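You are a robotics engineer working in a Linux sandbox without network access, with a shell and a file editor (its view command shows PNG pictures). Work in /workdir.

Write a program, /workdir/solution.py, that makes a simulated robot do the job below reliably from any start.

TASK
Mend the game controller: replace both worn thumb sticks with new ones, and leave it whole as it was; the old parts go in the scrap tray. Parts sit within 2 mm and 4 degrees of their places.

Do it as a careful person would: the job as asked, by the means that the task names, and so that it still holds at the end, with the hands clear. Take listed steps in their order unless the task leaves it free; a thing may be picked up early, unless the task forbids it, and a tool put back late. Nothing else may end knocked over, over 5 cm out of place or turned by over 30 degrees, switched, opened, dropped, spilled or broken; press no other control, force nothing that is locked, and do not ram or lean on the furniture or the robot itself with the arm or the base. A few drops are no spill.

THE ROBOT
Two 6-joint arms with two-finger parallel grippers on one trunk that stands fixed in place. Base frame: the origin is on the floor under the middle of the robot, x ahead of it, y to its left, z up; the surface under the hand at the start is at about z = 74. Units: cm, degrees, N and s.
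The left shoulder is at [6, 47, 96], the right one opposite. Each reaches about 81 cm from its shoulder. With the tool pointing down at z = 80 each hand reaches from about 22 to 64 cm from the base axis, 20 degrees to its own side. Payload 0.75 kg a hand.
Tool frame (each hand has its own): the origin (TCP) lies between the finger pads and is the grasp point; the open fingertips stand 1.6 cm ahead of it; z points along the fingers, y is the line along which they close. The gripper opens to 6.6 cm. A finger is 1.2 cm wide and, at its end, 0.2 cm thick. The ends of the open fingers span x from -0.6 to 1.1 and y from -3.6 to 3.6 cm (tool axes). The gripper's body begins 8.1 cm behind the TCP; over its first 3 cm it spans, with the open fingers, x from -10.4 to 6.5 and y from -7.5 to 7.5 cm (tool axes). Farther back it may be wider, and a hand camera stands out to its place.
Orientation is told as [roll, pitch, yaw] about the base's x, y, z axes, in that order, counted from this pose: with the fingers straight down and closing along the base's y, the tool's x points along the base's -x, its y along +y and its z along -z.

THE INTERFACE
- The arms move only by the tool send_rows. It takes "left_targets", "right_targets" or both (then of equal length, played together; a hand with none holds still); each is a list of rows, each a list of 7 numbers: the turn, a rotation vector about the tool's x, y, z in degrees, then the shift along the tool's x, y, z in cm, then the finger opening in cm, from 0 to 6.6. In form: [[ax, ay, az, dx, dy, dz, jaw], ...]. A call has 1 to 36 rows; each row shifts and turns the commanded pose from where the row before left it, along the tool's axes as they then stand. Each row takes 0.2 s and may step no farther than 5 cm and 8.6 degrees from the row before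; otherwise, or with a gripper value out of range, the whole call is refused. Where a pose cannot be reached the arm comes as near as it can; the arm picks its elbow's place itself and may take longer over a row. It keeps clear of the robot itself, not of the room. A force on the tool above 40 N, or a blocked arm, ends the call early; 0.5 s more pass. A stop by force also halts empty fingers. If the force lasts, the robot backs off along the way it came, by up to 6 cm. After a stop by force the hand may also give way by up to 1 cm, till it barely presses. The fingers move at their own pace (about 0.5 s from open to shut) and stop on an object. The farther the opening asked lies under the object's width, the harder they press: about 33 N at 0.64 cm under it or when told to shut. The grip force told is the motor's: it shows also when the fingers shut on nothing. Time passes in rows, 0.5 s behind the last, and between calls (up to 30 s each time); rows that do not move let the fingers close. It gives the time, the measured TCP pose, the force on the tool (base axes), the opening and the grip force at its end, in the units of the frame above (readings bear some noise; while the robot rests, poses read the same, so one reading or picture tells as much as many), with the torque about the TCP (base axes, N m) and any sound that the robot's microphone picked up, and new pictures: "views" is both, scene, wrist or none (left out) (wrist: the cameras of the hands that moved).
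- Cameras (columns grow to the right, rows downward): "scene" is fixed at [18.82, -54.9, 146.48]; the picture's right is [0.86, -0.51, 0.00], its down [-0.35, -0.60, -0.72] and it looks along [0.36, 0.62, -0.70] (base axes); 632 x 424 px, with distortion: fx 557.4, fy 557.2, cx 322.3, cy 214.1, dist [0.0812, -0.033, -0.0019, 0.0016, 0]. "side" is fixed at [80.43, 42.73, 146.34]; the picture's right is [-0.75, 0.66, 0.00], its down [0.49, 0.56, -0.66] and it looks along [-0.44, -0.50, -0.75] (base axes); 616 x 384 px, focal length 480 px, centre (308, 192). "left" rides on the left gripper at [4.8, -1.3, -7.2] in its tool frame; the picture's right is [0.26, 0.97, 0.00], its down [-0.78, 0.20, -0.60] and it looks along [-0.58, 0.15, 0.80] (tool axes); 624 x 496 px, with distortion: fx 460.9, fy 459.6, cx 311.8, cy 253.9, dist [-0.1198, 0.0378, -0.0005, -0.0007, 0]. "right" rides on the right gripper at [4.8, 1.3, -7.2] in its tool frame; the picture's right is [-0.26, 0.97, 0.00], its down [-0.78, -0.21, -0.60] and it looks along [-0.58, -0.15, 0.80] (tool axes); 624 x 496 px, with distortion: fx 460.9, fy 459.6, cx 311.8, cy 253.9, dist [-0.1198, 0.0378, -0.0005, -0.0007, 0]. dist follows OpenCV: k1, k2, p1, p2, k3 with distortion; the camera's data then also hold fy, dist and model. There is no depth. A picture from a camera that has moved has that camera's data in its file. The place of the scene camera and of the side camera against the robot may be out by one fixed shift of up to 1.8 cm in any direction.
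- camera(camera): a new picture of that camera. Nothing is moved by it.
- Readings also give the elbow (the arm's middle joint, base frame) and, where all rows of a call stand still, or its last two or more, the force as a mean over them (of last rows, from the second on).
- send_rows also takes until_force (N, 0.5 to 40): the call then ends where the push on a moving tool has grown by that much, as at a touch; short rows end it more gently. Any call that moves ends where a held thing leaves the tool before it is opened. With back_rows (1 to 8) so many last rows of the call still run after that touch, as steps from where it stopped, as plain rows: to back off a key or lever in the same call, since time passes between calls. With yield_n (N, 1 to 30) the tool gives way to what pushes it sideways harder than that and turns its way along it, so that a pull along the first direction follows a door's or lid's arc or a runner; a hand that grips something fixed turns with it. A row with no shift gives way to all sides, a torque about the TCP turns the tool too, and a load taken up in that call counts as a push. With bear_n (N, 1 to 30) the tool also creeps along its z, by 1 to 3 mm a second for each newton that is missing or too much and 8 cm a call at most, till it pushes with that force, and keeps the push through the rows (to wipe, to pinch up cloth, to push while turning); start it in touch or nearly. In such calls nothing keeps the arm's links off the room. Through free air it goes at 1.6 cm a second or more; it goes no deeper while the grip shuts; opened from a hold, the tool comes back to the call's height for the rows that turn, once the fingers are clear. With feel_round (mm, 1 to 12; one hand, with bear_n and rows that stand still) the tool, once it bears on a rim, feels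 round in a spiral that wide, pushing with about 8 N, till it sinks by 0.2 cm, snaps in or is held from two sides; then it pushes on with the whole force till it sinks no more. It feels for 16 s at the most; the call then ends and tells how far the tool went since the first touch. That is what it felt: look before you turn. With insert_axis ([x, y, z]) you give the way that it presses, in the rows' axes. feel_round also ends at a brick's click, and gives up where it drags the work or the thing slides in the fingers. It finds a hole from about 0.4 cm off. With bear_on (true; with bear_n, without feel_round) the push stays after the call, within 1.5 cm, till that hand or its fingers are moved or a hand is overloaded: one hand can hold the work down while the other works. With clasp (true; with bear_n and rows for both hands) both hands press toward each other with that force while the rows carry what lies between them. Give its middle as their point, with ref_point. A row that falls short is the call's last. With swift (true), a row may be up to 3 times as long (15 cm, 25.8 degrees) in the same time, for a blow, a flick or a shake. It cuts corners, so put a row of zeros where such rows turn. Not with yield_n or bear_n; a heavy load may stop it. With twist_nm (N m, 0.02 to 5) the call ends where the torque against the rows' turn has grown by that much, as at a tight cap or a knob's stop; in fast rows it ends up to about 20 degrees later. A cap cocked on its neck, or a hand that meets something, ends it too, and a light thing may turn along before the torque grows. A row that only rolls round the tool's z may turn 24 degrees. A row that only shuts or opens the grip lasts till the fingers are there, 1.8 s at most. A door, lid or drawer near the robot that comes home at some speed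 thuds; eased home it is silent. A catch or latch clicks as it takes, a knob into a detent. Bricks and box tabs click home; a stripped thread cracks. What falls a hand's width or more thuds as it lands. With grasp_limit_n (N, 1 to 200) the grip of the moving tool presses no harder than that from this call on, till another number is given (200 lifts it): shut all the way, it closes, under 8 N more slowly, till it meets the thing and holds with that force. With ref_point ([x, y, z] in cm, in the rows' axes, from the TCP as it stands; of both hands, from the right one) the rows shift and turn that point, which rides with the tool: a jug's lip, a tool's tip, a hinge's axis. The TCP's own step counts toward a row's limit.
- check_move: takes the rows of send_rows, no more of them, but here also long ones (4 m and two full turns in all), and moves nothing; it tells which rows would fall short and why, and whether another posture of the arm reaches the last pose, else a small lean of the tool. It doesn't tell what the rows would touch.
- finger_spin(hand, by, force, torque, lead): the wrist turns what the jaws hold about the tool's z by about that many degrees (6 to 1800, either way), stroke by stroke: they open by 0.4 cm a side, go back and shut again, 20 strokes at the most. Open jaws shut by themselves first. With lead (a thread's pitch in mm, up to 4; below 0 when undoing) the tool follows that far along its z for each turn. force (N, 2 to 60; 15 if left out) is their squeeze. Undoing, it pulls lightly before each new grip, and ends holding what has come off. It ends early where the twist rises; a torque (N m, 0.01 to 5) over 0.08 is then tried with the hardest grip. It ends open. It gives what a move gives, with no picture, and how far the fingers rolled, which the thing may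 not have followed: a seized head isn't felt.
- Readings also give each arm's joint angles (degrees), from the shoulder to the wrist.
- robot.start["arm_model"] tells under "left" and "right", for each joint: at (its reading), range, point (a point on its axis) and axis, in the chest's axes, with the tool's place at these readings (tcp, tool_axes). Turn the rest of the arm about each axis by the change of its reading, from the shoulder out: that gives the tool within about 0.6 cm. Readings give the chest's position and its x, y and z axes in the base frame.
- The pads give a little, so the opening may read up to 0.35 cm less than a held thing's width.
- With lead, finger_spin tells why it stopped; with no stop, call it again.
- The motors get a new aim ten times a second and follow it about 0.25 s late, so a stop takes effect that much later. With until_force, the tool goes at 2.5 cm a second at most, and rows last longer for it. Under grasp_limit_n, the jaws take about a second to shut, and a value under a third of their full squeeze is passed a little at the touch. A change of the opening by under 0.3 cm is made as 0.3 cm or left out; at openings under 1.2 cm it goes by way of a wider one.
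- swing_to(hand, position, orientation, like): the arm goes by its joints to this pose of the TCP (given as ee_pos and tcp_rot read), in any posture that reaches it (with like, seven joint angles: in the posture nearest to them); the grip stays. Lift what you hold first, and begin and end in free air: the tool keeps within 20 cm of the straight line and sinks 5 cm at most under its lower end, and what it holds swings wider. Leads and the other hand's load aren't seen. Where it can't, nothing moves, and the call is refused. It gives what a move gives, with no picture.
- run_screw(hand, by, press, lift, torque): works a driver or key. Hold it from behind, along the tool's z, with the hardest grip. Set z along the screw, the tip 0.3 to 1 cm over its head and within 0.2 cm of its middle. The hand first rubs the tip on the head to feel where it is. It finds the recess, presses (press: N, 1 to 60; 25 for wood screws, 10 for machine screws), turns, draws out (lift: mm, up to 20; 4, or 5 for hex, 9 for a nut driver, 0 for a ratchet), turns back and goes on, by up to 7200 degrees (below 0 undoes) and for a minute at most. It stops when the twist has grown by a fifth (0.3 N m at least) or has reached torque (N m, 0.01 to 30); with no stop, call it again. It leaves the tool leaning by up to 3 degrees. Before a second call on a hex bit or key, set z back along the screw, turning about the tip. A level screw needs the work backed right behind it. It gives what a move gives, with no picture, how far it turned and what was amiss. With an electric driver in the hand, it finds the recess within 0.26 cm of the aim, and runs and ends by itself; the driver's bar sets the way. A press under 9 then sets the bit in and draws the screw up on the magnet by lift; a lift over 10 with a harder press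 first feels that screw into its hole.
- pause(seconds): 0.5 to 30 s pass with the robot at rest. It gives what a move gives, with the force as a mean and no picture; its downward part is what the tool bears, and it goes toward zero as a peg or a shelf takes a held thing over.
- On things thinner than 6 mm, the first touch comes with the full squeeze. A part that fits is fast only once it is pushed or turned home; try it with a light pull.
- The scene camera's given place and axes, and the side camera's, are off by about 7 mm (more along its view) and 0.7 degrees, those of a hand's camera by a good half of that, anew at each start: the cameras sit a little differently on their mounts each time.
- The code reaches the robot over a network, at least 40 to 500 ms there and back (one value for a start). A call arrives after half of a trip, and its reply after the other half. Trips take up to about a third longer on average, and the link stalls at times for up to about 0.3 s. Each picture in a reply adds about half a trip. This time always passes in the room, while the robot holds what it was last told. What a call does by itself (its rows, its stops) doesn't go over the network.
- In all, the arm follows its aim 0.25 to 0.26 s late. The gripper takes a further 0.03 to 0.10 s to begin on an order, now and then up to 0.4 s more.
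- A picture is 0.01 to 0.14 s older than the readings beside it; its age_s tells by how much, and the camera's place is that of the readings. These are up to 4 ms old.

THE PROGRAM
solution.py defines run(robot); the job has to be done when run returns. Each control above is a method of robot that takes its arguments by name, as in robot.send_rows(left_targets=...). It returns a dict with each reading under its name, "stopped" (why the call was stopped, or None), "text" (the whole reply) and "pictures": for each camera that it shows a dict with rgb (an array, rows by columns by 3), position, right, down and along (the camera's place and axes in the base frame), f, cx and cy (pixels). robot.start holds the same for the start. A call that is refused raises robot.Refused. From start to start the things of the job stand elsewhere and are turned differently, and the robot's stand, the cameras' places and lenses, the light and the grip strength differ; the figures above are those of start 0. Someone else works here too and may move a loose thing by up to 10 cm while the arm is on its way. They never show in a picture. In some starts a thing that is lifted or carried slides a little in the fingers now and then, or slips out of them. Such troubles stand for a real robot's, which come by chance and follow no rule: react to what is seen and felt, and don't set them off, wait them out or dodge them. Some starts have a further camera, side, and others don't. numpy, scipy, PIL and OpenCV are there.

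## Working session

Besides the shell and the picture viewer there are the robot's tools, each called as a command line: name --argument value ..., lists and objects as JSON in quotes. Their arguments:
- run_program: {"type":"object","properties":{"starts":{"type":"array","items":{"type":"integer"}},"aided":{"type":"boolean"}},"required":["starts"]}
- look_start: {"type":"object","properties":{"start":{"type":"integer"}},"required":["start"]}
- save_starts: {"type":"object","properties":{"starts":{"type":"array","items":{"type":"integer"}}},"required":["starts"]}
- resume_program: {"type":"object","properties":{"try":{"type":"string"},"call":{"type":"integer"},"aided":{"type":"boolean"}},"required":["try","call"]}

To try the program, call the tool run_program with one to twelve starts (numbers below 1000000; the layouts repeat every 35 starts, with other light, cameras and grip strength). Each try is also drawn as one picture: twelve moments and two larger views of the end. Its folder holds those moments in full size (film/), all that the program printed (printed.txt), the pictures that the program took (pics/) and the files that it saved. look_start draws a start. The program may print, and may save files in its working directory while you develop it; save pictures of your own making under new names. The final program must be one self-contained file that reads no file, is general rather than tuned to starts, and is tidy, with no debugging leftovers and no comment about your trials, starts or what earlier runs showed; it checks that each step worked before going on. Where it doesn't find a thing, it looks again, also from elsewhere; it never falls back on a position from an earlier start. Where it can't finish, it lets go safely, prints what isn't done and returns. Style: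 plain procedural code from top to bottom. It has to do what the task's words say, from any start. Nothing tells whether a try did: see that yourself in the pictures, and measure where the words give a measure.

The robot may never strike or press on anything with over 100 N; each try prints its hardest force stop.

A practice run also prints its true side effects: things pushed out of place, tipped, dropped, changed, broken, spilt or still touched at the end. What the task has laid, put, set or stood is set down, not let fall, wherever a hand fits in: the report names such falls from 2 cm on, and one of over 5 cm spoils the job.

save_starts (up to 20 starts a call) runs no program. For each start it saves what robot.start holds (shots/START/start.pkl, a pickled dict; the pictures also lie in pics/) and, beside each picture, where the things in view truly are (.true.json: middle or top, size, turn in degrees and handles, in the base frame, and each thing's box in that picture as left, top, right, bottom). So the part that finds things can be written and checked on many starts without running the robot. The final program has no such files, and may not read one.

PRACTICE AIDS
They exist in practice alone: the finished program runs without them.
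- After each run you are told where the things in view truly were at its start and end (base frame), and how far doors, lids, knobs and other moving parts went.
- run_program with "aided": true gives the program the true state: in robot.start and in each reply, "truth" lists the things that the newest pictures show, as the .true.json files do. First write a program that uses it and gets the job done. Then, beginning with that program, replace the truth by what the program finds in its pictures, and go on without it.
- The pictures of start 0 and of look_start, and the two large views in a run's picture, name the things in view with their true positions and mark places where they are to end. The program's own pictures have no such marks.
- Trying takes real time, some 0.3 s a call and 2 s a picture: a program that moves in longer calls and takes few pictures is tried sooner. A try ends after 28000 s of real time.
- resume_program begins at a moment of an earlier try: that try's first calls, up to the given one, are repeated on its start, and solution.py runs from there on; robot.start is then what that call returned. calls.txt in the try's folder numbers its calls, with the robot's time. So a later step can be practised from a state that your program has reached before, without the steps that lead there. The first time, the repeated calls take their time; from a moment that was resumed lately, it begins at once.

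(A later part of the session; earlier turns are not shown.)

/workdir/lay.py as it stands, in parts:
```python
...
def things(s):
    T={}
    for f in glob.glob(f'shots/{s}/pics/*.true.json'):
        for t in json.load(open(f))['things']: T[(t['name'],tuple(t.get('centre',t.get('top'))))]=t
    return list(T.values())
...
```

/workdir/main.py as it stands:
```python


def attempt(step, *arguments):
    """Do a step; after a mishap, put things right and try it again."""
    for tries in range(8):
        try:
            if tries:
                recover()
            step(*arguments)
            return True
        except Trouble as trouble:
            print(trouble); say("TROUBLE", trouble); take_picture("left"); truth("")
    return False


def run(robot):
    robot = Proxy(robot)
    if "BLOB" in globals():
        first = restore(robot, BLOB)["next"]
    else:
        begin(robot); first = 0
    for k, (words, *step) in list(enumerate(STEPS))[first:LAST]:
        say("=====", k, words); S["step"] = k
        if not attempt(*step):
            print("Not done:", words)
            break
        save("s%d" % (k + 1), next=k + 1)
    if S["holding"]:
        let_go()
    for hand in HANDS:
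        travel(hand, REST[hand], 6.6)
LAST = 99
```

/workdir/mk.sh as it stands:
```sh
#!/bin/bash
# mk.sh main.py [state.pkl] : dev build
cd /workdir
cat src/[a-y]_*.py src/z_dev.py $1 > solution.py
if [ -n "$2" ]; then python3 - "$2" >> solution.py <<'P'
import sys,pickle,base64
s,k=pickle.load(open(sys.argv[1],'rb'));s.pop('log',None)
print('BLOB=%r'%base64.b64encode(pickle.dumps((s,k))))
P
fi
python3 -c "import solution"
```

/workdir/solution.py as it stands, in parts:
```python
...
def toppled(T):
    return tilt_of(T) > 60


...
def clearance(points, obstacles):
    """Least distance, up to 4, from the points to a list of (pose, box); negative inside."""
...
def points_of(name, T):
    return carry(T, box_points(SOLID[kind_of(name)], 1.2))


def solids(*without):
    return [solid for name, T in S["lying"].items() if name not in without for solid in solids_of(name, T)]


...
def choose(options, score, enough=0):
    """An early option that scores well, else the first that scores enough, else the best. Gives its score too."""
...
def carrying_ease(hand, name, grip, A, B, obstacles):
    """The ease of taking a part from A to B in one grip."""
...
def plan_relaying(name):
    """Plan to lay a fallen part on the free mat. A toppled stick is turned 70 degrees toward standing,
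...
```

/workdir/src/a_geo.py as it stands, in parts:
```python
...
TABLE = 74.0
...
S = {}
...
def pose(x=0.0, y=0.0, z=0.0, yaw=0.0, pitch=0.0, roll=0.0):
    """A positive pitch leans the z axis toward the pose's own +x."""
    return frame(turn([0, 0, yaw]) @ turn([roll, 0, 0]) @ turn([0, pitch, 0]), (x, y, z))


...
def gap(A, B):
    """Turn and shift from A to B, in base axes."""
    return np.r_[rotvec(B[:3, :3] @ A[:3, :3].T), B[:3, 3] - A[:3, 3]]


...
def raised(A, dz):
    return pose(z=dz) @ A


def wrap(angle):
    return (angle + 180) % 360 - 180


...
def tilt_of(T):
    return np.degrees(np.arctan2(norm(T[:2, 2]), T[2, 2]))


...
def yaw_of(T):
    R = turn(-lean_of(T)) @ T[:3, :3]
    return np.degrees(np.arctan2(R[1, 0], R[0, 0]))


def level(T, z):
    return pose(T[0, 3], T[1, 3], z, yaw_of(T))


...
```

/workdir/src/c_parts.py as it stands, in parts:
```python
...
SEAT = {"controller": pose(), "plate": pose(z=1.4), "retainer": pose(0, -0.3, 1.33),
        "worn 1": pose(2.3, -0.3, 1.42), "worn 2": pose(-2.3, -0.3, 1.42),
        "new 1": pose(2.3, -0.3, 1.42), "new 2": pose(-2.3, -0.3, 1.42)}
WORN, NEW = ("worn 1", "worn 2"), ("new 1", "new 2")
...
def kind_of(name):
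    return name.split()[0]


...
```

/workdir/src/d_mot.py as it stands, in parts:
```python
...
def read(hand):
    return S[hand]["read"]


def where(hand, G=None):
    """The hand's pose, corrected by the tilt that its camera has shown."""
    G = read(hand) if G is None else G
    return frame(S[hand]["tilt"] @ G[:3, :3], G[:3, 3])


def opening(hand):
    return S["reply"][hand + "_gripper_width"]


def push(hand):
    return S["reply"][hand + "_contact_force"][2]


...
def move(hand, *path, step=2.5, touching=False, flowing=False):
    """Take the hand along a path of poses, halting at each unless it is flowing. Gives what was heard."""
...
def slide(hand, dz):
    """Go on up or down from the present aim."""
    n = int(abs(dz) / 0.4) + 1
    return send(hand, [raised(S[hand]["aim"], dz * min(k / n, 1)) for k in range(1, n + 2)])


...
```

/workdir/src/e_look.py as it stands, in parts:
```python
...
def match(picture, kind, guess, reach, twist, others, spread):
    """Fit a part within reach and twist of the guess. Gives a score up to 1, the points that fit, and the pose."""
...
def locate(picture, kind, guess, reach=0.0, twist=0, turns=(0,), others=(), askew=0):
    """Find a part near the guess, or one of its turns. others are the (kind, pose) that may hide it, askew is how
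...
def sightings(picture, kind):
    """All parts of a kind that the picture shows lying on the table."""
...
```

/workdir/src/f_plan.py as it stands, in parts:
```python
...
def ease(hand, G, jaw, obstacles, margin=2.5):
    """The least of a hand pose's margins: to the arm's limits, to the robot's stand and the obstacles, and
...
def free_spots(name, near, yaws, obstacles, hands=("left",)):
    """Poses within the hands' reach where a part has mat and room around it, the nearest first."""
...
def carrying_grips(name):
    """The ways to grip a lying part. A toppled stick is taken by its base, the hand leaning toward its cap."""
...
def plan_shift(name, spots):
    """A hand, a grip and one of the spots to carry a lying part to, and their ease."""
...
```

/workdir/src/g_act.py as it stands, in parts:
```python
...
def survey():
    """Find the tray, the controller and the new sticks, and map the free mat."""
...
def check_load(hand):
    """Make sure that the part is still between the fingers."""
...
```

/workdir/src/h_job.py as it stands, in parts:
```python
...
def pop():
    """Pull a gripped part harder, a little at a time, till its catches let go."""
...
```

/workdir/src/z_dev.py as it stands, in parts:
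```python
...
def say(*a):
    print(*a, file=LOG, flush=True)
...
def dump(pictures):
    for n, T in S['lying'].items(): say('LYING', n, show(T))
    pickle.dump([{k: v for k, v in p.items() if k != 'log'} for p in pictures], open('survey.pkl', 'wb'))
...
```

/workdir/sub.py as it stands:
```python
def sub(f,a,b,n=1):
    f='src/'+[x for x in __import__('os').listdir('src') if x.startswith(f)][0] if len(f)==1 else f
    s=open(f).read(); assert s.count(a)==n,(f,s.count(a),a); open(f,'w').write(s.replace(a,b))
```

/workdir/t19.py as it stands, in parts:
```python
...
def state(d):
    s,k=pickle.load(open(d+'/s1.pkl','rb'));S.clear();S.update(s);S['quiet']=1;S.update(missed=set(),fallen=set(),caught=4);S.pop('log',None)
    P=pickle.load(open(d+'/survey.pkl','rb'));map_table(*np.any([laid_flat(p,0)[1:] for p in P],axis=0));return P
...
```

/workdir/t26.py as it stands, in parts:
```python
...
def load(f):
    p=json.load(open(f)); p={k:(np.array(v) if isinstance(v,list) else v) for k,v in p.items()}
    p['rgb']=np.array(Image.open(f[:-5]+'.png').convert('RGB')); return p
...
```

```bash
cd /workdir; grep -v "miss \[" runs/041_start129/log.txt | cut -c1-190
```

```text
DOWN
  t=2652.2 l (41.67 11.71 76.76 | -19.5 5.1 yaw 75.3) F [-1.0, 1.3, 2.7] jaw 1.67 lag [-0.08  0.14 -1.68]
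   TRUTH game controller [38.7, 10.3, 75.2] -109.0 1 [73.9, 76.4]
  t=2653.6 l (41.68 11.71 76.75 | -19.5 5.0 yaw 75.3) F [1.9, -0.9, 0.3] jaw 1.67 lag [-0.1   0.14 -1.42]
  t=2654.7 l (41.68 11.71 76.75 | -19.5 5.0 yaw 75.3) F [1.2, -2.2, -1.7] jaw 1.67 lag [-0.1   0.14 -1.17]
  t=2655.8 l (41.67 11.72 76.76 | -19.5 5.1 yaw 75.3) F [0.1, -0.3, -5.2] jaw 1.67 lag [-0.08  0.13 -0.93]
  t=2656.8 l (41.66 11.73 76.76 | -19.5 5.1 yaw 75.3) F [4.1, -3.7, -8.8] jaw 1.67 lag [-0.07  0.12 -0.68]
  t=2657.9 l (41.63 11.76 76.77 | -19.4 5.2 yaw 75.5) F [4.0, -4.2, -8.5] jaw 1.67 lag [-0.05  0.1  -0.44]
  t=2659.0 l (41.59 11.80 76.80 | -19.3 5.3 yaw 75.6) F [4.8, -5.6, -10.2] jaw 1.67 lag [-0.01  0.06 -0.21]
  t=2660.1 l (41.56 11.82 76.82 | -19.1 5.4 yaw 75.7) F [6.5, -6.2, -12.4] jaw 1.67 lag [0.02 0.04 0.02]
   TRUTH game controller [38.6, 10.4, 75.2] -109.0 1 [73.9, 76.5]
DOWN, REGRIP
  t=2662.3 l (41.62 11.72 76.83 | -19.4 5.1 yaw 75.2) F [-1.4, 0.5, 1.3] jaw 1.67 lag [-0.03  0.14 -1.75]
  t=2663.8 l (41.72 11.60 76.87 | -19.9 4.9 yaw 75.5) F [-2.6, 1.6, 2.3] jaw 3.16 lag [-0.14  0.26 -1.78]
   TRUTH game controller [38.7, 10.3, 75.2] -109.0 2 [73.9, 76.5]
  t=2665.5 l (41.70 11.57 76.86 | -19.9 4.9 yaw 75.5) F [-2.9, 1.3, 2.2] jaw 1.7 lag [-0.12  0.29 -1.77]
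  t=2666.6 l (41.71 11.57 76.86 | -19.8 4.8 yaw 75.5) F [-2.4, 0.8, -0.5] jaw 1.7 lag [-0.13  0.29 -1.52]
  t=2667.7 l (41.70 11.57 76.86 | -19.8 4.8 yaw 75.5) F [1.5, -1.2, -2.8] jaw 1.7 lag [-0.12  0.29 -1.27]
  t=2668.7 l (41.70 11.58 76.87 | -19.8 4.9 yaw 75.4) F [1.8, -3.2, -5.2] jaw 1.7 lag [-0.12  0.28 -1.03]
  t=2669.8 l (41.67 11.62 76.86 | -19.7 4.9 yaw 75.6) F [0.5, -3.1, -6.9] jaw 1.67 lag [-0.09  0.24 -0.78]
  t=2670.9 l (41.65 11.66 76.85 | -19.5 5.1 yaw 75.7) F [3.6, -4.9, -9.7] jaw 1.67 lag [-0.07  0.19 -0.52]
  t=2672.0 l (41.48 11.76 77.19 | -19.3 5.6 yaw 75.3) F [1.8, -2.2, -4.0] jaw 1.7 lag [ 0.11  0.1  -0.61] heard: pop
   TRUTH game controller [38.7, 10.3, 75.2] -109.0 1 [73.9, 76.4]
```

```bash
cd /workdir
python3 - <<'E'
from sub import sub
sub('h', '''    """Pull a gripped part harder, a little at a time, till its catches let go."""
    start = where("left")
    heard = move("left", raised(start, 0.2), step=0.1, touching=True)
    for _ in range(16):
        check_load("left")
        if "pop" in heard or where("left")[2, 3] - start[2, 3] > 1.2:
            say("   POP", _, gap(start, where("left"))[3:], heard)  #DEV
            return
        heard = slide("left", 0.25)
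''', '''    """Pull a gripped part harder, a little at a time, till its catches let go. Give up if it binds,
    so that the controller begins to rise with it."""
    start, caught = where("left"), S["caught"]
    move("left", raised(start, 0.2), step=0.1, touching=True)
    for _ in range(16):
        check_load("left")
        rise = where("left")[2, 3] - start[2, 3]
        if S["caught"] == len(S["fitted"]) and rise > 0.3 and push("left") < -8:
            break
        if S["caught"] < caught or rise > 1.0:
            say("   POP", _, gap(start, where("left"))[3:], "pop" * (S["caught"] < caught))  #DEV
            return
        slide("left", 0.25)
''')
E
cat t19.py; cat sub.py; ls runs/*/survey.pkl | wc -l; grep -n "new" runs/037_start125/log.txt | head -30 | cut -c1-170
```

```text
# offline survey on saved pictures: mat map + far line vs truth
exec(open('dv.py').read())
import solution as so
from solution import *
from lay import things
so.LOG=open('log.txt','w')
def state(d):
    s,k=pickle.load(open(d+'/s1.pkl','rb'));S.clear();S.update(s);S['quiet']=1;S.update(missed=set(),fallen=set(),caught=4);S.pop('log',None)
    P=pickle.load(open(d+'/survey.pkl','rb'));map_table(*np.any([laid_flat(p,0)[1:] for p in P],axis=0));return P
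if __name__=='__main__':
  ims=[];labs=[]
  for d in sorted(sum((glob.glob(g) for g in sys.argv[1:]),[])):
    try:P=state(d)
    except FileNotFoundError: continue
    n=int(d.split('start')[1]);im=np.zeros((*S['mat'].shape,3),np.uint8);im[np.any([laid_flat(p,0)[2] for p in P],0)]=(120,40,0);im[S['mat']>0]=90;im[S['mat']>2]=140
    im[cells(np.c_[S['far'],GRID[0,:,1]])]=(0,0,255)
    for t in things(n%35):
        if 'centre' in t and any(w in t['name'] for w in('leaflet','new','tray','game','rest')):
            im[cells(carry(pose(*t['centre'],t['yaw']),outline(0,0,0,*t['size'][:2],.1,BRIGHTER)[:,:3]))]=(0,255,255)
    ims.append(im[::-1,::-1].copy());labs.append('%d w%.2f'%(n,S['left']['warmth']))
  mont(ims,6,'v/a.png',0.8,labs)
def sub(f,a,b,n=1):
    f='src/'+[x for x in __import__('os').listdir('src') if x.startswith(f)][0] if len(f)==1 else f
    s=open(f).read(); assert s.count(a)==n,(f,s.count(a),a); open(f,'w').write(s.replace(a,b))
60
42:  see#15 l new 184/185 (39.54 19.30 74.31 | 0.6 -0.0 yaw 21.4) hand in it (6.15 3.09 27.39 | -27.5 15.7 yaw 58.4)
43:  see#16 l new 143/185 (39.72 19.29 74.80 | -0.1 -0.5 yaw 111.2) hand in it (2.82 -6.07 26.93 | 15.8 26.8 yaw -31.2)
44:  see#17 l new 86/158 (23.06 16.17 77.89 | 0.1 -0.1 yaw 21.3) hand in it (22.57 -0.20 23.83 | -27.0 15.5 yaw 58.5)
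45:  see#18 l new 103/159 (23.76 16.30 78.77 | -0.1 -0.1 yaw 109.5) hand in it (0.55 -21.83 22.98 | 14.6 27.3 yaw -29.7)
46:  see#19 l new 177/185 (44.07 5.05 74.09 | 0.6 0.2 yaw 64.1) hand in it (6.49 3.54 27.48 | -9.4 29.7 yaw 15.7)
47:  see#20 l new 139/185 (44.23 5.25 75.11 | 0.3 -0.4 yaw 154.1) hand in it (3.31 -6.22 26.50 | 29.7 8.8 yaw -74.2)
48:  see#21 l new 142/185 (39.55 19.43 75.18 | 0.6 -0.2 yaw 111.9) hand in it (-8.11 -1.41 26.52 | 16.0 26.9 yaw -32.0)
49:  see#22 l new 175/185 (39.39 19.51 74.07 | 0.0 -0.0 yaw -158.6) hand in it (-1.45 8.44 27.58 | 26.5 -15.5 yaw -121.5)
50:  see#23 l new 58/164 (28.94 6.23 78.17 | -0.1 -0.2 yaw 44.2) hand in it (14.82 -6.20 23.43 | -18.2 24.5 yaw 35.7)
51:  see#24 l new 70/171 (28.85 6.31 78.01 | 0.1 -0.0 yaw 138.7) hand in it (-7.34 -14.29 23.63 | 25.9 16.5 yaw -58.9)
52:  see#25 l new 154/165 (43.95 5.16 74.13 | 0.3 0.5 yaw 64.0) hand in it (-2.47 5.05 27.57 | -16.3 33.5 yaw 13.4)
53:  see#26 l new 116/176 (44.01 5.14 74.34 | -0.1 -0.3 yaw 154.5) hand in it (4.72 2.43 27.43 | 33.6 15.3 yaw -76.8)
54:  see#27 l new 138/171 (39.21 19.95 73.41 | 0.2 0.5 yaw 111.7) hand in it (-13.47 6.30 28.38 | 13.7 34.5 yaw -34.2)
55:  see#28 l new 178/180 (39.33 19.71 74.04 | 0.2 0.2 yaw -158.7) hand in it (6.11 13.28 27.76 | 34.6 -13.7 yaw -123.8)
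56:  see#29 l new 73/140 (27.66 6.04 74.56 | -0.1 -0.1 yaw 40.6) hand in it (7.62 -7.97 27.16 | -27.6 24.4 yaw 37.0)
57:  see#30 l new 67/136 (27.97 6.14 75.59 | 0.0 -0.3 yaw 134.4) hand in it (-8.30 -6.90 26.10 | 26.4 26.0 yaw -56.7)
58:  see#31 l new 24/175 (65.72 -5.31 73.84 | 0.0 0.0 yaw -119.4) hand in it (-8.37 -25.30 28.21 | 25.1 -32.4 yaw -165.0)
59:  see#32 l new 26/178 (65.53 -4.82 74.20 | -0.0 0.0 yaw -53.7) hand in it (-25.99 -2.94 27.86 | -19.1 -36.2 yaw 129.3)
60:  see#33 l new 181/185 (43.99 4.81 73.96 | 0.2 0.2 yaw 63.5) hand in it (10.32 1.00 28.09 | -23.7 33.7 yaw 12.0)
61:  see#34 l new 143/179 (44.16 5.01 74.55 | 0.2 -0.3 yaw 153.6) hand in it (0.85 -10.17 27.46 | 33.9 23.3 yaw -77.8)
62:  see#35 l new 133/134 (39.35 19.29 74.07 | -0.1 -0.1 yaw 21.6) hand in it (6.10 -7.73 27.97 | -39.8 9.4 yaw 54.1)
63:  see#36 l new 138/158 (39.16 19.50 72.47 | 0.0 -0.2 yaw 111.4) hand in it (-7.93 -6.31 29.56 | 9.4 39.9 yaw -35.7)
64:  see#37 l new 66/129 (29.55 6.76 79.57 | -0.1 -0.2 yaw 44.5) hand in it (18.39 -7.42 22.45 | -32.9 24.2 yaw 31.2)
65:  see#38 l new 66/138 (29.06 6.55 78.50 | 0.0 -0.1 yaw 135.7) hand in it (-7.96 -18.73 23.54 | 24.9 32.5 yaw -60.1)
66:  see#39 l new 170/179 (39.57 19.10 74.31 | 0.2 0.1 yaw 21.0) hand in it (15.45 -0.08 27.70 | -34.1 9.9 yaw 55.8)
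67:  see#40 l new 132/160 (39.74 19.11 74.55 | 0.0 -0.5 yaw 112.2) hand in it (-0.56 -15.51 27.33 | 11.1 33.5 yaw -35.2)
70:LYING new 1 (39.54 19.30 74.00 | -0.0 0.0 yaw 21.4)
71:LYING new 2 (23.76 16.30 74.00 | -0.0 0.0 yaw 109.5)
75:SHIFT new 1 left (0.00 0.00 0.95 | -0.0 20.0 yaw 0.0) (39.54 19.30 74.00 | -0.0 0.0 yaw 21.4) -> (39.50 28.00 74.00 | -0.0 0.0 yaw -92.0) 3.5
78:  see#41 l new 158/166 (39.54 19.26 74.38 | 0.3 0.2 yaw 21.7) hand in it (-0.08 -0.02 5.72 | -0.3 19.4 yaw -0.6)
```

```bash
cd /workdir && cat lay.py | head -20; cat dv.py | head -30; ./mk.sh main.py && cat > t30.py <<'E'
from t19 import *
import t19
rec=[]
_bm=so.best_match
def bm(*a):
    r=_bm(*a); rec.append(r); return r
so.best_match=bm
rows=[]
dirs=[d for d in sorted(glob.glob('runs/*')) if os.path.exists(d+'/survey.pkl') and os.path.exists(d+'/s1.pkl')]
k=int(sys.argv[1])
for d in dirs[k::2]:
    P=state(d); n=int(d.split('start')[1]); th=things(n%35)
    for kind,key,pics in (('new','new thumb',P),('tray','scrap tray',P),('controller','game',P)):
        tr=[t for t in th if key in t['name']]
        for i,p in enumerate(pics):
            rec.clear(); sightings(p,kind)
            for sc,good,T in rec:
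                if sc<0.5: continue
                dd=[norm(np.array(t['centre'][:2])-T[:2,3]) for t in tr]; j=np.argmin(dd)
                rows.append((d,i,p['hand'],kind,sc,good,T[2,3]-74,dd[j],wrap(yaw_of(T)-tr[j]['yaw']),tilt_of(T)))
pickle.dump(rows,open('rows%d.pkl'%k,'wb'))
E
sed -i '1a import os' t30.py; time (python3 t30.py 0 & python3 t30.py 1; wait)
```

```text
import json,glob,pickle,numpy as np,cv2
from dev import *
def things(s):
    T={}
    for f in glob.glob(f'shots/{s}/pics/*.true.json'):
        for t in json.load(open(f))['things']: T[(t['name'],tuple(t.get('centre',t.get('top'))))]=t
    return list(T.values())
def start(s): return pickle.load(open(f'shots/{s}/start.pkl','rb'))
if __name__=='__main__':
    ims=[];k=3.0
    for s in range(35):
        d=start(s);cams=[c for c in ('scene','side') if c in d['pictures']]
        # median-ish ortho: brightest of fixed cameras
        O=[ortho(d['pictures'][c],pose_of(d['pictures'][c]),[48,2,74],-90,88,70,k) for c in cams]
        im=O[0].copy()
        for o in O[1:]:
            m=(im.max(2)<70);im[m]=o[m]
        px=lambda x,y:(int((46-y)*k),int((83-x)*k))
        for t in things(s):
            if 'centre' not in t or any(w in t['name'] for w in('worn','retain','phone','batt')):continue
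import warnings,pickle,json,glob,inspect,sys;warnings.simplefilter('ignore')
exec(open('src/a_geo.py').read());exec(open('src/b_vis.py').read())
from mont import mont
from dev import load,ortho,zoom
np.set_printoptions(suppress=True,precision=3,linewidth=200)
def rd(r,h): return frame(Rotation.from_euler('xyz',r[h+'_tcp_rot'],degrees=True).as_matrix()@TIP[:3,:3],r[h+'_ee_pos'])@TIP
def draw(pic,T,E,solids=(),own=(),s=2,im=None):
    if im is None: im=cv2.resize(pic['rgb'][:,:,::-1],None,fx=s,fy=s,interpolation=cv2.INTER_CUBIC)
    E=E[showing(pic,T,E,[*solids,*((T,B) for B in own)])]
    if len(E)==0:return im
    q,n,ok=nearest_edges(pic,T,E,3);uv=project(pic,carry(T,E[:,:3]));ok&=norm(q-uv,axis=1)<1.2
    for (u,v),g in zip(uv,ok): cv2.circle(im,(int((u+.5)*s*8),int((v+.5)*s*8)),10,(0,255,0) if g else (0,0,255),-1,cv2.LINE_AA,3)
    return im
def defaults(f): return {k:v.default for k,v in inspect.signature(f).parameters.items()}
def bundle(pics,Ts,make,par,free,rounds=(6,4,3),solids=None,own=()):
    from scipy.optimize import least_squares
    par=dict(par);Ts=list(Ts);solids=solids or [()]*len(pics)
    st=lambda x:frame(turn(x[:3]),x[3:])
    for r in rounds:
        obs=[];E0=make(**par);D=[]
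        for k,(p,T) in enumerate(zip(pics,Ts)):
            Ts[k]=T=fit(p,T,E0,solids[k],own,(r,r))[0];q,n,ok=nearest_edges(p,T,E0,r);obs.append((q,n,ok&showing(p,T,E0,[*solids[k],*((T,B) for B in own)])))
        for f in free:
            for e in (1e-4,-1e-4):
                q=dict(par);q[f]+=e;E1=make(**q)
                if len(E1)==len(E0):break
            D.append((E1[:,:3]-E0[:,:3])/e)
        D=np.array(D)
        def res(x):
            P=E0[:,:3]+np.einsum('f,fnc->nc',x[:len(free)],D)Traceback (most recent call last):
  File "/workdir/t30.py", line 20, in <module>
    dd=[norm(np.array(t['centre'][:2])-T[:2,3]) for t in tr]; j=np.argmin(dd)
                                                                ~~~~~~~~~^^^^
    return _wrapfunc(a, 'argmin', axis=axis, out=out, **kwds)
    return _wrapit(obj, method, *args, **kwds)
    result = getattr(arr, method)(*args, **kwds)
ValueError: attempt to get argmin of an empty sequence

real	1m51.041s
user	3m15.610s
sys	0m1.526s
```

```bash
cd /workdir && sed -i 's/^        for i,p in enumerate(pics):/        for i,p in enumerate(pics if tr else []):/' t30.py && time (python3 t30.py 0 & python3 t30.py 1; wait); cat > t31.py <<'E'
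import pickle,numpy as np
R=pickle.load(open('rows0.pkl','rb'))+pickle.load(open('rows1.pkl','rb'))
for kind in('new','tray','controller'):
  for hand in ('left','right'):
    r=[x for x in R if x[3]==kind and x[2]==hand and x[4]>=0.55]
    good=[x for x in r if x[7]<4]; bad=[x for x in r if x[7]>=4]
    print(kind,hand,len(good),'score pct',np.percentile([x[4] for x in good],[0,2,10,50]).round(2),'z',np.percentile([x[6] for x in good],[0,2,50,98,100]).round(1))
    per={'new':180,'tray':90,'controller':360}[kind]
    w=[x for x in good if abs((x[8]+per/2)%per-per/2)>15]
    print('   wrong yaw',len(w),[(x[0][5:],x[1],round(x[4],2),round(x[8])) for x in w][:30])
    print('   far',len(bad),[(x[0][5:],x[1],round(x[4],2),round(x[6],1),round(x[7],1)) for x in bad][:60])
E
python3 t31.py
```

```text
new left 327 score pct [0.6  0.82 0.9  0.96] z [-1.6 -1.3  0.   1.4  2.1]
   wrong yaw 8 [('028_start19', 5, 1.0, -93), ('032_start118', 5, 0.89, 85), ('033_start108', 9, 0.98, 90), ('037_start128', 9, 1.0, 90), ('028_start31', 4, 0.68, 96), ('031_start112', 6, 0.95, 89), ('032_start115', 8, 1.0, -90), ('033_start189', 3, 0.68, 86)]
   far 1 [('037_start125', 4, 0.65, np.float64(4.8), np.float64(16.0))]
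new right 11 score pct [0.9  0.91 0.93 0.95] z [-0.9 -0.8  0.1  1.3  1.3]
   wrong yaw 0 []
   far 0 []
tray left 14 score pct [0.84 0.84 0.85 0.96] z [-0.3 -0.3 -0.   0.9  1. ]
   wrong yaw 0 []
   far 0 []
tray right 53 score pct [0.81 0.81 0.93 0.99] z [-2.7 -2.   0.1  1.3  1.6]
   wrong yaw 0 []
   far 0 []
controller left 124 score pct [0.75 0.82 0.87 0.94] z [-1.4 -1.   0.4  1.4  1.6]
   wrong yaw 0 []
   far 3 [('031_start107', 7, 0.94, np.float64(1.5), np.float64(4.2)), ('031_start110', 9, 0.74, np.float64(1.0), np.float64(23.8)), ('032_start115', 6, 0.91, np.float64(1.2), np.float64(4.5))]
controller right 9 score pct [0.86 0.86 0.88 0.93] z [-0.1 -0.1  0.3  1.2  1.2]
   wrong yaw 0 []
   far 1 [('037_start128', 1, 0.55, np.float64(2.1), np.float64(38.4))]
real	1m46.437s
user	3m26.032s
sys	0m1.127s
```

```bash
cd /workdir && cat > t32.py <<'E'
import glob,re,collections,numpy as np
D=collections.defaultdict(list)
for d in sorted(glob.glob('runs/03*_start*')):
    try: L=open(d+'/log.txt').read().split('\n')
    except: continue
    for l in L:
        m=re.match(r'  see#\d+ (.) (.*?) ((?:\d+/\d+ )+)\((\S+) (\S+) (\S+) .*hand in it \((\S+) (\S+) (\S+)',l)
        if m and float(m.group(9))>20 and m.group(2) not in('new','controller','tray'):
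            sc=max(int(a.split('/')[0])/max(50,int(a.split('/')[1])) for a in m.group(3).split())
            if sc>0.5: D[m.group(2)].append((d[5:],round(sc,2),m.group(4),m.group(5),m.group(6)))
for k,v in D.items(): print(k,v[:40])
E
python3 t32.py; grep -n "controller" runs/031_start110/log.txt | head -12 | cut -c1-170
```

```text
retainer [('031_start107', 1.0, '30.13', '27.66', '74.72'), ('032_start117', 1.0, '27.67', '39.78', '74.21'), ('032_start154', 1.0, '58.71', '36.00', '72.75')]
worn [('032_start154', 0.96, '40.45', '22.31', '72.78'), ('032_start154', 0.98, '41.25', '21.70', '72.67'), ('032_start154', 0.91, '39.91', '22.37', '73.07'), ('032_start154', 0.81, '37.50', '22.90', '73.25'), ('032_start154', 0.87, '36.96', '22.21', '71.91'), ('037_start129', 0.54, '50.02', '3.05', '74.63'), ('037_start129', 0.85, '30.10', '13.41', '74.69'), ('037_start129', 0.75, '29.80', '13.25', '74.13'), ('037_start129', 0.54, '50.29', '2.96', '70.55'), ('037_start129', 0.55, '49.98', '3.23', '72.81'), ('037_start129', 0.84, '30.95', '13.87', '74.47'), ('037_start129', 0.69, '30.74', '13.85', '74.15'), ('037_start129', 0.78, '30.97', '13.19', '75.26'), ('037_start129', 0.67, '30.54', '13.07', '74.71'), ('037_start129', 0.94, '29.79', '14.68', '74.58'), ('037_start129', 0.82, '29.68', '14.63', '72.86'), ('037_start129', 1.0, '28.93', '14.34', '74.08'), ('037_start129', 1.0, '28.93', '14.34', '74.08'), ('037_start129', 0.75, '31.43', '14.09', '71.81'), ('037_start129', 1.0, '31.56', '14.62', '73.30'), ('037_start129', 0.53, '50.06', '3.18', '74.86'), ('037_start129', 0.87, '30.07', '13.38', '74.59'), ('037_start129', 0.76, '29.82', '13.24', '74.12'), ('037_start129', 0.51, '36.54', '4.44', '74.90'), ('037_start129', 0.54, '36.63', '4.51', '75.08'), ('037_start129', 0.52, '50.07',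 '3.15', '72.50'), ('037_start129', 0.83, '30.99', '13.92', '74.53'), ('037_start129', 0.68, '30.75', '13.88', '74.16'), ('037_start129', 0.64, '30.60', '13.05', '74.74'), ('037_start129', 0.79, '30.91', '13.14', '75.13'), ('037_start129', 1.0, '28.97', '14.30', '74.09'), ('037_start129', 0.91, '28.67', '14.44', '72.91'), ('037_start129', 0.76, '31.45', '13.98', '71.61'), ('037_start129', 1.0, '31.58', '14.61', '73.35'), ('037_start129', 0.86, '30.04', '13.35', '74.56'), ('037_start129', 0.77, '29.78', '13.20', '74.05'), ('037_start129', 0.53, '50.04', '3.06', '72.41'), ('037_start129', 0.56, '40.57', '15.21', '81.00'), ('037_start129', 0.57, '40.58', '15.22', '80.97')]
plate [('035_start113', 0.99, '36.50', '7.10', '75.98'), ('035_start113', 0.8, '30.96', '13.21', '76.05'), ('035_start113', 0.99, '30.85', '13.49', '73.49'), ('035_start120', 0.98, '39.14', '16.74', '73.88')]
28:  see#1 r controller 14/350 16/350 (37.74 -32.39 74.00 | -0.0 -0.4 yaw -157.2) hand in it (-9.29 -16.19 28.01 | -31.7 6.7 yaw 77.2)
31:  see#4 l controller 170/313 278/302 (35.65 11.75 74.09 | 2.5 1.0 yaw -138.7) hand in it (-14.91 -4.97 27.30 | 21.9 -26.0 yaw -141.5)
32:  see#5 l controller 202/350 338/350 (35.66 10.83 74.31 | 0.6 -0.4 yaw -139.0) hand in it (-7.24 4.52 27.33 | 20.9 -25.8 yaw -141.1)
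33:  see#6 l controller 11/269 11/263 (57.30 -12.54 74.19 | 0.1 0.0 yaw -169.9) hand in it (15.27 -20.74 27.55 | 38.9 -7.4 yaw -112.2)
34:  see#7 l controller 198/350 348/350 (35.12 10.64 74.07 | 0.1 1.6 yaw -139.1) hand in it (1.51 5.94 27.80 | 30.4 -25.3 yaw -143.5)
35:  see#8 l controller 8/326 13/295 (31.37 -6.27 74.00 | 0.3 0.0 yaw -174.3) hand in it (-18.02 -19.40 27.59 | 43.5 1.7 yaw -109.9)
36:  see#9 l controller 201/350 323/350 (36.16 10.39 74.31 | -0.5 -0.2 yaw -138.9) hand in it (-22.55 1.35 27.82 | 29.3 -22.5 yaw -144.1)
37:  see#10 l controller 61/83 61/107 (37.04 36.75 74.64 | -0.5 3.0 yaw 1.7) hand in it (19.17 -0.96 28.15 | -33.6 -1.3 yaw 76.1)
49:LYING controller (35.55 10.62 74.00 | -0.0 0.0 yaw -139.1)
119:SHIFT controller left (0.00 0.00 0.60 | -0.0 -20.0 yaw 180.0) (35.55 10.62 74.00 | -0.0 0.0 yaw -139.1) -> (39.50 10.00 74.00 | -0.0 0.0 yaw -102.0) 1.443930618873212
123:  see#31 l controller 250/273 (35.67 11.14 74.06 | -0.7 -1.3 yaw -139.0) hand in it (0.63 1.00 5.82 | -0.8 -20.0 yaw 179.9)
126:  see#32 l controller 221/228 (35.58 11.22 74.02 | 0.2 0.1 yaw -139.1) hand in it (0.04 0.09 3.04 | 1.0 -20.0 yaw 179.8)
```

```bash
cd /workdir && cat >> t31.py <<'E'
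print()
for kind in('new','tray','controller'):
    r=[x for x in R if x[3]==kind and x[4]>=0.75 and x[7]<5]
    print(kind,np.percentile([x[5] for x in r],[0,2,5,10,25,50]))
    import collections
    B=collections.defaultdict(list)
    for x in r:B[x[0]].append(x[5])
    print('   best per run',sorted(max(v) for v in B.values())[:12],len(B))
print(len({x[0] for x in R}))
E
python3 t31.py | tail -8
```

```text
new [ 41.    77.92 111.8  140.4  158.   170.  ]
   best per run [174, 174, 175, 175, 176, 176, 177, 178, 178, 178, 179, 179] 38
tray [101.  108.  113.1 124.2 161.  208. ]
   best per run [142, 167, 167, 169, 171, 181, 194, 195, 202, 221, 222, 227] 28
controller [154.   215.62 223.65 238.3  278.5  317.  ]
   best per run [239, 258, 266, 280, 311, 316, 320, 321, 330, 331, 332, 334] 38
38
```

```bash
cd /workdir && cp -r src src_v3 && python3 - <<'E'
from sub import sub
sub('e', '''def locate(picture, kind, guess, reach=0.0, twist=0, turns=(0,), others=(), askew=0):
    """Find a part near the guess, or one of its turns. others are the (kind, pose) that may hide it, askew is how
    far from level it may be. The controller and the tray, lying level, also show the hand's true tilt."""
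''', '''def locate(picture, kind, guess, reach=0.0, twist=0, turns=(0,), others=(), askew=0, strict=False):
    """Find a part near the guess, or one of its turns. others are the (kind, pose) that may hide it, askew is how
    far from level it may be. The controller and the tray, lying level, also show the hand's true tilt."""
''')
sub('e', '''    if score < 0.55:
        return None
''', '''    if score < 0.55 or strict and (score < 0.75 or good < 100 or abs(T[2, 3] - TABLE) > 3.5):
        return None
''')
sub('e', '44 if 90 in turns else 4, turns)', '44 if 90 in turns else 4, turns, strict=True)')
sub('g', '''    taken = [T for other, T in S["lying"].items() if other != name and kind_of(other) == kind]
    taken += [S["lying"]["controller"] @ SEAT[other] for other in S["fitted"] if kind_of(other) == kind]
''', '''    taken = [place_of(other) for other in STICKS if name in STICKS and other != name and place_of(other) is not None]
''')
sub('g', '''    guess = S["lying"]["controller"] @ SEAT[name] if name in S["fitted"] else S["lying"][name]
''', '''    guess = place_of(name)
''')
sub('f', '''def solids_of(name, T):''', '''def place_of(name):
    return S["lying"]["controller"] @ SEAT[name] if name in S["fitted"] else S["lying"].get(name)


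def solids_of(name, T):''')
sub('c', '''WORN, NEW = ("worn 1", "worn 2"), ("new 1", "new 2")
''', '''WORN, NEW = ("worn 1", "worn 2"), ("new 1", "new 2")
STICKS = WORN + NEW
''')
sub('f', 'if name in WORN + NEW:', 'if name in STICKS:')
sub('g', '''    for tilt, near, yaws in ((tilt_of(T) - 70, level(T, W[2, 3] + 0.7), range(0, 360, 30)),
                             (tilt_of(T), pose(40, 10, T[2, 3]), (80, 110, 50))):
        plan = plan_shift(name, (spot @ pose(pitch=tilt) for spot in free_spots(name, near, yaws, obstacles)))
        if plan[1] > -1:
            break
    return plan
''', '''    standing = free_spots(name, level(T, W[2, 3] + 0.7), range(0, 360, 30), obstacles)
    plan = plan_shift(name, (spot @ pose(pitch=tilt_of(T) - 70) for spot in standing), 2)
    if plan[1] > -1:
        return plan
    lying = (spot @ pose(pitch=tilt_of(T)) for spot in free_spots(name, pose(40, 10, T[2, 3]), (80, 110, 50), obstacles))
    return plan_shift(name, (spot for spot in lying if ease("left", spot @ carrying_grips(name)[0], 4.4, obstacles) > 0.3))
''')
E
cat t28.py; grep -n "SHIFT\|TROUBLE\|FALLEN" runs/037_start129/log.txt | cut -c1-200 | head -40
```

```text
import pickle,time,sys
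from solution import *
import solution as so
s,k=pickle.load(open('runs/037_start129/s3.pkl','rb'));S.update(s);S['holding']=False;S['fitted'].discard('worn 1')
for n,T in S['lying'].items(): print(n,show(T))
name='worn 1';T=S['lying'][name]=pose(48.3,10,75.6,80,104)
obst=solids(name)
for g in carrying_grips(name): print(show(T@g),[round(ease(h,T@g,4.4,obst),2) for h in HANDS],posture('left',T@g)[1])
g0=carrying_grips(name)[:2]
for xy in ((50,5),(30,15),(35,30),(55,15)):
  for g in g0:
    print(xy,[round(ease('left',pose(*xy,75,y,34)@g,3.2,obst),1) for y in range(0,360,30)])
    print('    ',[round(carrying_ease('left',name,g,T,pose(*xy,75,y,34),obst),1) for y in range(0,360,30)])
79:SHIFT new 1 left (0.00 0.00 1.10 | -0.0 35.0 yaw 0.0) (52.14 -0.04 74.00 | -0.0 0.0 yaw 105.8) -> (47.00 1.00 74.00 | -0.0 0.0 yaw 78.0) 1.0117803954867723
116:SHIFT controller left (0.00 0.00 0.60 | -0.0 -20.0 yaw 180.0) (40.30 8.79 74.00 | -0.0 0.0 yaw -122.5) -> (41.00 8.50 74.00 | -0.0 0.0 yaw -102.0) 2.895854078831168
222:TROUBLE the plate slipped out of the fingers
250:   FALLEN plate 1.00 (41.33 15.77 76.07 | -13.4 9.4 yaw -155.1)
252:SHIFT plate left (0.00 0.00 0.50 | -0.0 0.0 yaw 180.0) (41.33 15.77 76.07 | -13.4 9.4 yaw -155.1) -> (50.00 20.50 74.28 | -0.0 0.0 yaw 174.9) 0.028278368475327498
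283:   FALLEN plate 1.00 (50.11 20.47 74.35 | -1.4 1.8 yaw 174.6)
396:TROUBLE the worn 1 slipped out of the fingers
424:   FALLEN worn 1.00 (46.99 0.15 74.03 | -1.1 2.6 yaw 76.4)
428:SHIFT worn 1 left (0.00 0.00 1.10 | -0.0 35.0 yaw 0.0) (46.99 0.15 74.03 | -1.1 2.6 yaw 76.4) -> (50.00 5.50 74.40 | -0.0 0.0 yaw 76.4) 0.3877550434200241
463:   FALLEN worn 0.92 (49.58 7.35 75.84 | -74.4 -59.1 yaw 130.9)
467:SHIFT worn 1 left (0.35 0.00 0.22 | -0.0 -85.0 yaw 180.0) (49.58 7.35 75.84 | -74.4 -59.1 yaw 130.9) -> (48.50 10.00 75.84 | -93.5 16.5 yaw 80.0) 0.8743957049396935
511:   FALLEN worn 0.93 (48.34 9.77 75.57 | -101.8 25.3 yaw 76.2)
515:SHIFT worn 1 left (0.35 0.00 0.28 | -0.0 -94.9 yaw 0.0) (48.34 9.77 75.57 | -101.8 25.3 yaw 76.2) -> (48.50 10.00 75.57 | -103.3 18.2 yaw 80.0) 0.21189027057466325
549:   FALLEN worn 0.86 (48.39 9.73 75.85 | -102.2 20.8 yaw 79.0)
553:SHIFT worn 1 left (0.35 0.00 0.28 | -0.0 -94.3 yaw 0.0) (48.39 9.73 75.85 | -102.2 20.8 yaw 79.0) -> (48.50 10.00 75.85 | -102.7 18.1 yaw 80.0) 0.3628180020252716
587:   FALLEN worn 0.88 (48.53 10.16 75.65 | -102.7 20.5 yaw 79.4)
591:SHIFT worn 1 left (0.35 0.00 0.28 | -0.0 -94.7 yaw 0.0) (48.53 10.16 75.65 | -102.7 20.5 yaw 79.4) -> (48.50 10.00 75.65 | -103.1 18.2 yaw 80.0) 0.2780148747935437
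625:   FALLEN worn 0.85 (48.29 10.17 75.46 | -103.7 13.0 yaw 83.2)
629:SHIFT worn 1 left (0.35 0.00 0.28 | -0.0 -94.5 yaw 0.0) (48.29 10.17 75.46 | -103.7 13.0 yaw 83.2) -> (48.50 10.00 75.46 | -102.9 18.1 yaw 80.0) -0.4729310694833275
661:TROUBLE the worn 1 does not come to lie upright
684:   FALLEN worn 0.80 (48.20 10.11 75.77 | -102.3 21.0 yaw 79.0)
688:SHIFT worn 1 left (0.35 0.00 0.28 | -0.0 -94.4 yaw 0.0) (48.20 10.11 75.77 | -102.3 21.0 yaw 79.0) -> (48.50 10.00 75.77 | -102.8 18.1 yaw 80.0) 0.10990119187152181
721:   FALLEN worn 0.84 (48.00 9.99 75.64 | -102.7 20.0 yaw 79.7)
725:SHIFT worn 1 left (0.35 0.00 0.28 | -0.0 -94.6 yaw 0.0) (48.00 9.99 75.64 | -102.7 20.0 yaw 79.7) -> (48.50 10.00 75.64 | -103.0 18.2 yaw 80.0) -0.3759819885253084
758:   FALLEN worn 0.89 (48.03 9.99 75.78 | -102.8 18.0 yaw 81.4)
762:SHIFT worn 1 left (0.35 0.00 0.28 | -0.0 -94.3 yaw 0.0) (48.03 9.99 75.78 | -102.8 18.0 yaw 81.4) -> (48.50 10.00 75.78 | -102.7 18.1 yaw 80.0) 0.027329555112072246
796:   FALLEN worn 0.90 (48.37 9.75 75.82 | -103.4 14.9 yaw 82.1)
800:SHIFT worn 1 left (0.35 0.00 0.28 | -0.0 -94.4 yaw 0.0) (48.37 9.75 75.82 | -103.4 14.9 yaw 82.1) -> (48.50 10.00 75.82 | -102.9 18.1 yaw 80.0) 0.2439067886122933
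834:   FALLEN worn 0.84 (48.31 9.85 75.77 | -101.8 22.4 yaw 77.8)
838:SHIFT worn 1 left (0.35 0.00 0.28 | -0.0 -94.3 yaw 0.0) (48.31 9.85 75.77 | -101.8 22.4 yaw 77.8) -> (48.50 10.00 75.77 | -102.7 18.1 yaw 80.0) 0.22822820903320584
872:   FALLEN worn 0.86 (48.23 10.03 75.50 | -99.9 28.7 yaw 74.5)
876:SHIFT worn 1 left (0.35 0.00 0.27 | -0.0 -93.9 yaw 0.0) (48.23 10.03 75.50 | -99.9 28.7 yaw 74.5) -> (48.50 10.00 75.50 | -102.3 18.0 yaw 80.0) 0.09935879350953958
908:TROUBLE the worn 1 does not come to lie upright
931:   FALLEN worn 0.88 (48.30 10.11 75.60 | -100.4 26.0 yaw 76.7)
935:SHIFT worn 1 left (0.35 0.00 0.27 | -0.0 -93.7 yaw 0.0) (48.30 10.11 75.60 | -100.4 26.0 yaw 76.7) -> (48.50 10.00 75.60 | -102.1 18.0 yaw 80.0) 0.17397738501609505
969:   FALLEN worn 0.86 (48.36 9.99 75.60 | -102.3 20.3 yaw 79.7)
973:SHIFT worn 1 left (0.35 0.00 0.28 | -0.0 -94.3 yaw 0.0) (48.36 9.99 75.60 | -102.3 20.3 yaw 79.7) -> (48.50 10.00 75.60 | -102.7 18.1 yaw 80.0) 0.1598181398787214
1006:   FALLEN worn 0.88 (48.25 10.22 75.69 | -102.6 19.9 yaw 79.6)
1010:SHIFT worn 1 left (0.35 0.00 0.28 | -0.0 -94.5 yaw 0.0) (48.25 10.22 75.69 | -102.6 19.9 yaw 79.6) -> (48.50 10.00 75.69 | -103.0 18.2 yaw 80.0) 0.05882708856241248
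1050:   FALLEN worn 0.89 (48.45 9.94 75.69 | -102.6 18.4 yaw 80.7)
```

```bash
cd /workdir && python3 - <<'E'
from sub import sub
sub('g', '''for spot in standing), 2)''', '''for spot in standing), grips)''')
sub('g', '''    standing = free_spots(name, level(T, W[2, 3] + 0.7)''', '''    grips = carrying_grips(name)[:2]
    standing = free_spots(name, level(T, W[2, 3] + 0.7)''')
sub('g', '''if ease("left", spot @ carrying_grips(name)[0], 4.4, obstacles) > 0.3))''', '''if any(ease("left", spot @ G, 4.4, obstacles) > 0.5 for G in grips)))''')
sub('f', '''def plan_shift(name, spots):''', '''def plan_shift(name, spots, grips=()):''')
sub('f', '''for grip in carrying_grips(name)]
''', '''for grip in grips or carrying_grips(name)]
''')
sub('f', '''    takes = [take for take, value in zip(takes, values) if value >= min(0, values.max() - 0.5)]
    return choose(((hand, grip, spot) for spot in spots for hand, grip in takes),
                  lambda o: carrying_ease(o[0], name, o[1], T, o[2], obstacles[o[0]]), min(0, values.max() - 0.5))
''', '''    enough = min(0, values.max() - 0.5)
    if enough < -2.5:
        return None, enough
    takes = [take for take, value in zip(takes, values) if value >= enough]
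    return choose(((hand, grip, spot) for spot in spots for hand, grip in takes),
                  lambda o: carrying_ease(o[0], name, o[1], T, o[2], obstacles[o[0]]), enough)
''')
E
./mk.sh main.py; cat > t33.py <<'E'
import pickle,time,sys,glob,os
from solution import *
import solution as so
rng=np.random.default_rng(int(sys.argv[1]))
dirs=[d for d in sorted(glob.glob('runs/03[2-7]*')) if os.path.exists(d+'/s4.pkl')]
for it in range(int(sys.argv[2])):
    d=dirs[rng.integers(len(dirs))]
    s,k=pickle.load(open(d+'/s4.pkl','rb'));S.clear();S.update(s);S['holding']=False
    if 'far' not in S or 'worn 1' not in S['lying']: continue
    name='worn 1';W=S['lying']['controller']
    while 1:
        a=rng.uniform();p=(a*W[:2,3]+(1-a)*S['lying'][rng.choice(['worn 1','new 1','new 2'])][:2,3])+rng.normal(0,2.5,2)
        T=pose(*p,W[2,3]+1.3,rng.uniform(0,360),100)
        if clearance(points_of(name,T),solids(name))>0: break
    S['lying'][name]=T;out=[];t0=time.time()
    for n in range(4):
        plan,v=plan_relaying(name)
        out.append('%s %.1f'%(plan[0][0] if plan else '-',v))
        if v<-2: out.append('FAIL clear %.1f'%clearance(points_of(name,S['lying'][name]),solids(name)));break
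        S['lying'][name]=plan[2]
        if not toppled(plan[2]): break
    else: out.append('LOOP')
    print(d[5:],p.round(0),'%.0f'%np.degrees(np.arctan2(T[1,2],T[0,2])),out,'%.0fs'%(time.time()-t0),flush=True)
E
(timeout 500 python3 t33.py 0 30 > o0.txt & timeout 500 python3 t33.py 1 30 > o1.txt; wait); cat o0.txt o1.txt
```

```text
035_start124 [40. 17.] 108 ['l -1.9', 'l 0.2'] 8s
033_start153 [38. 19.] -127 ['l -1.4', 'l 0.5'] 1s
035_start120 [44. 13.] -136 ['l -1.7', 'l 0.2'] 8s
033_start111 [48. 27.] -44 ['l 1.1', 'l 0.1'] 4s
035_start123 [44.  6.] -15 ['- -2.8', 'FAIL clear 0.6'] 0s
033_start108 [48.  9.] -166 ['- -3.0', 'FAIL clear 0.1'] 0s
035_start123 [45. -1.] 45 ['- -3.1', 'FAIL clear 1.6'] 0s
035_start123 [48. 28.] -15 ['l 0.4', 'l 0.6'] 1s
033_start111 [46. 25.] -64 ['l 0.3', 'l 0.1'] 5s
035_start123 [40. 16.] 46 ['- -3.6', 'FAIL clear 0.2'] 0s
035_start124 [33. 20.] -8 ['l 0.2'] 0s
033_start108 [32.  8.] 114 ['- -2.7', 'FAIL clear 1.2'] 0s
035_start124 [39. 16.] -119 ['l 0.1', 'l 0.1'] 12s
035_start121 [44. 12.] 26 ['- -4.5', 'FAIL clear 0.1'] 0s
035_start113 [41.  9.] 23 ['- -2.7', 'FAIL clear 0.7'] 0s
035_start122 [62.  7.] 179 ['l -1.6', 'l 0.8'] 12s
033_start153 [53. 16.] 10 ['l 0.1', 'l 0.5'] 1s
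035_start123 [44. 22.] 73 ['l -0.7'] 1s
033_start189 [54. 24.] -53 ['l -1.4', 'l 0.8'] 0s
035_start113 [43. 13.] -89 ['l 1.8', 'l 0.5'] 0s
035_start124 [39. 26.] 69 ['l -1.7', 'l 0.2'] 10s
035_start123 [42. 24.] 9 ['l -1.4', 'l 0.2'] 10s
037_start128 [47.  1.] 71 ['- -3.0', 'FAIL clear 1.5'] 0s
035_start123 [36. 17.] 132 ['- -3.2', 'FAIL clear 0.1'] 0s
033_start111 [45.  7.] -10 ['l -0.1', 'l 0.1'] 6s
035_start124 [39. 16.] 77 ['l -0.6', 'l 1.1'] 1s
033_start189 [53. 26.] 83 ['l -0.7'] 2s
035_start124 [38. 17.] -110 ['l -0.4'] 0s
033_start111 [45. 24.] 72 ['l 0.1'] 0s
037_start129 [47.  6.] -34 ['l 0.4', 'l 0.9'] 1s
035_start122 [52. 29.] -142 ['- -2.9', 'FAIL clear 0.6'] 0s
035_start123 [43. 17.] 161 ['l -0.9'] 1s
033_start108 [48.  9.] -50 ['l -1.7', 'l 0.7'] 0s
035_start122 [53.  6.] -176 ['l -1.2', 'l 0.8'] 13s
035_start122 [46. 20.] -15 ['l -1.0', 'l 0.8'] 2s
```

```bash
cd /workdir && python3 - <<'E'
from sub import sub
sub('f', '''    """The ways to grip a lying part. A toppled stick is taken by its base, the hand leaning toward its cap."""''',
 '''    """The ways to grip a lying part. A toppled stick is taken by its base, best with the hand leaning
    toward its cap, or else end to end."""''')
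sub('f', '''        return [pose(z=0.25, pitch=lean - tilt_of(T)) @ pose(z=-0.35, yaw=yaw) for lean in (35, 10, -15) for yaw in (0, 180)]
''', '''        by_base = [pose(z=0.25, pitch=lean - tilt_of(T)) @ pose(z=-0.35, yaw=yaw) for lean in (35, 10, -15) for yaw in (0, 180)]
        return by_base + [pose(z=1.2, pitch=-tilt_of(T)) @ pose(z=-0.2, yaw=yaw, pitch=lean) for lean in (20, -20) for yaw in (90, -90)]
''')
sub('g', '2.2 < opening(hand) < 2.8', '2.1 < opening(hand) < 2.8')
E
./mk.sh main.py; (timeout 500 python3 t33.py 0 30 > o0.txt & timeout 500 python3 t33.py 1 30 > o1.txt; wait); cat o0.txt o1.txt
```

```text
035_start124 [40. 17.] 108 ['l -1.9', 'l 0.2'] 9s
033_start153 [38. 19.] -127 ['l -1.4', 'l 0.5'] 1s
035_start120 [44. 13.] -136 ['l -1.7', 'l 0.2'] 9s
033_start111 [48. 27.] -44 ['l 1.1', 'l 0.1'] 5s
035_start123 [44.  6.] -15 ['- -2.8', 'FAIL clear 0.6'] 0s
033_start108 [48.  9.] -166 ['- -3.0', 'FAIL clear 0.1'] 0s
035_start123 [45. -1.] 45 ['l 0.0', 'l 0.2'] 8s
035_start123 [48. 28.] -15 ['l 0.4', 'l 0.6'] 1s
033_start111 [46. 25.] -64 ['l 0.5', 'l 0.1'] 5s
035_start123 [40. 16.] 46 ['l -0.5', 'l 0.2'] 8s
035_start124 [33. 20.] -8 ['l 0.2'] 0s
033_start108 [32.  8.] 114 ['l 0.2', 'l 0.7'] 0s
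035_start124 [39. 16.] -119 ['l 0.1', 'l 0.1'] 11s
035_start121 [44. 12.] 26 ['- -3.2', 'FAIL clear 0.1'] 0s
035_start113 [41.  9.] 23 ['l -1.1', 'l 0.5'] 1s
035_start122 [62.  7.] 179 ['l -1.6', 'l 0.8'] 10s
033_start153 [53. 16.] 10 ['l 0.1', 'l 0.5'] 1s
035_start123 [44. 22.] 73 ['l -0.7'] 1s
033_start189 [54. 24.] -53 ['l -1.2', 'l 0.8'] 0s
035_start113 [43. 13.] -89 ['l 1.8', 'l 0.5'] 1s
035_start124 [39. 26.] 69 ['l -1.2', 'l 0.2'] 10s
035_start123 [42. 24.] 9 ['l -1.4', 'l 0.2'] 8s
037_start128 [47.  1.] 71 ['l 0.1', 'l 0.6'] 0s
035_start123 [36. 17.] 132 ['l -0.5', 'l 0.6'] 1s
033_start111 [45.  7.] -10 ['l -0.1', 'l 0.1'] 7s
035_start124 [39. 16.] 77 ['l -0.6', 'l 1.1'] 1s
033_start189 [53. 26.] 83 ['l -0.7'] 2s
035_start124 [38. 17.] -110 ['l -0.4'] 1s
033_start111 [45. 24.] 72 ['l 0.1'] 0s
037_start129 [47.  6.] -34 ['l 0.3', 'l 0.5'] 1s
035_start122 [52. 29.] -142 ['l 0.3', 'l 0.8'] 1s
035_start123 [43. 17.] 161 ['l -0.9'] 1s
033_start108 [48.  9.] -50 ['l -1.7', 'l 0.7'] 0s
035_start122 [53.  6.] -176 ['l -1.2', 'l 0.8'] 15s
035_start122 [46. 20.] -15 ['l 0.7', 'l 0.8'] 2s
```

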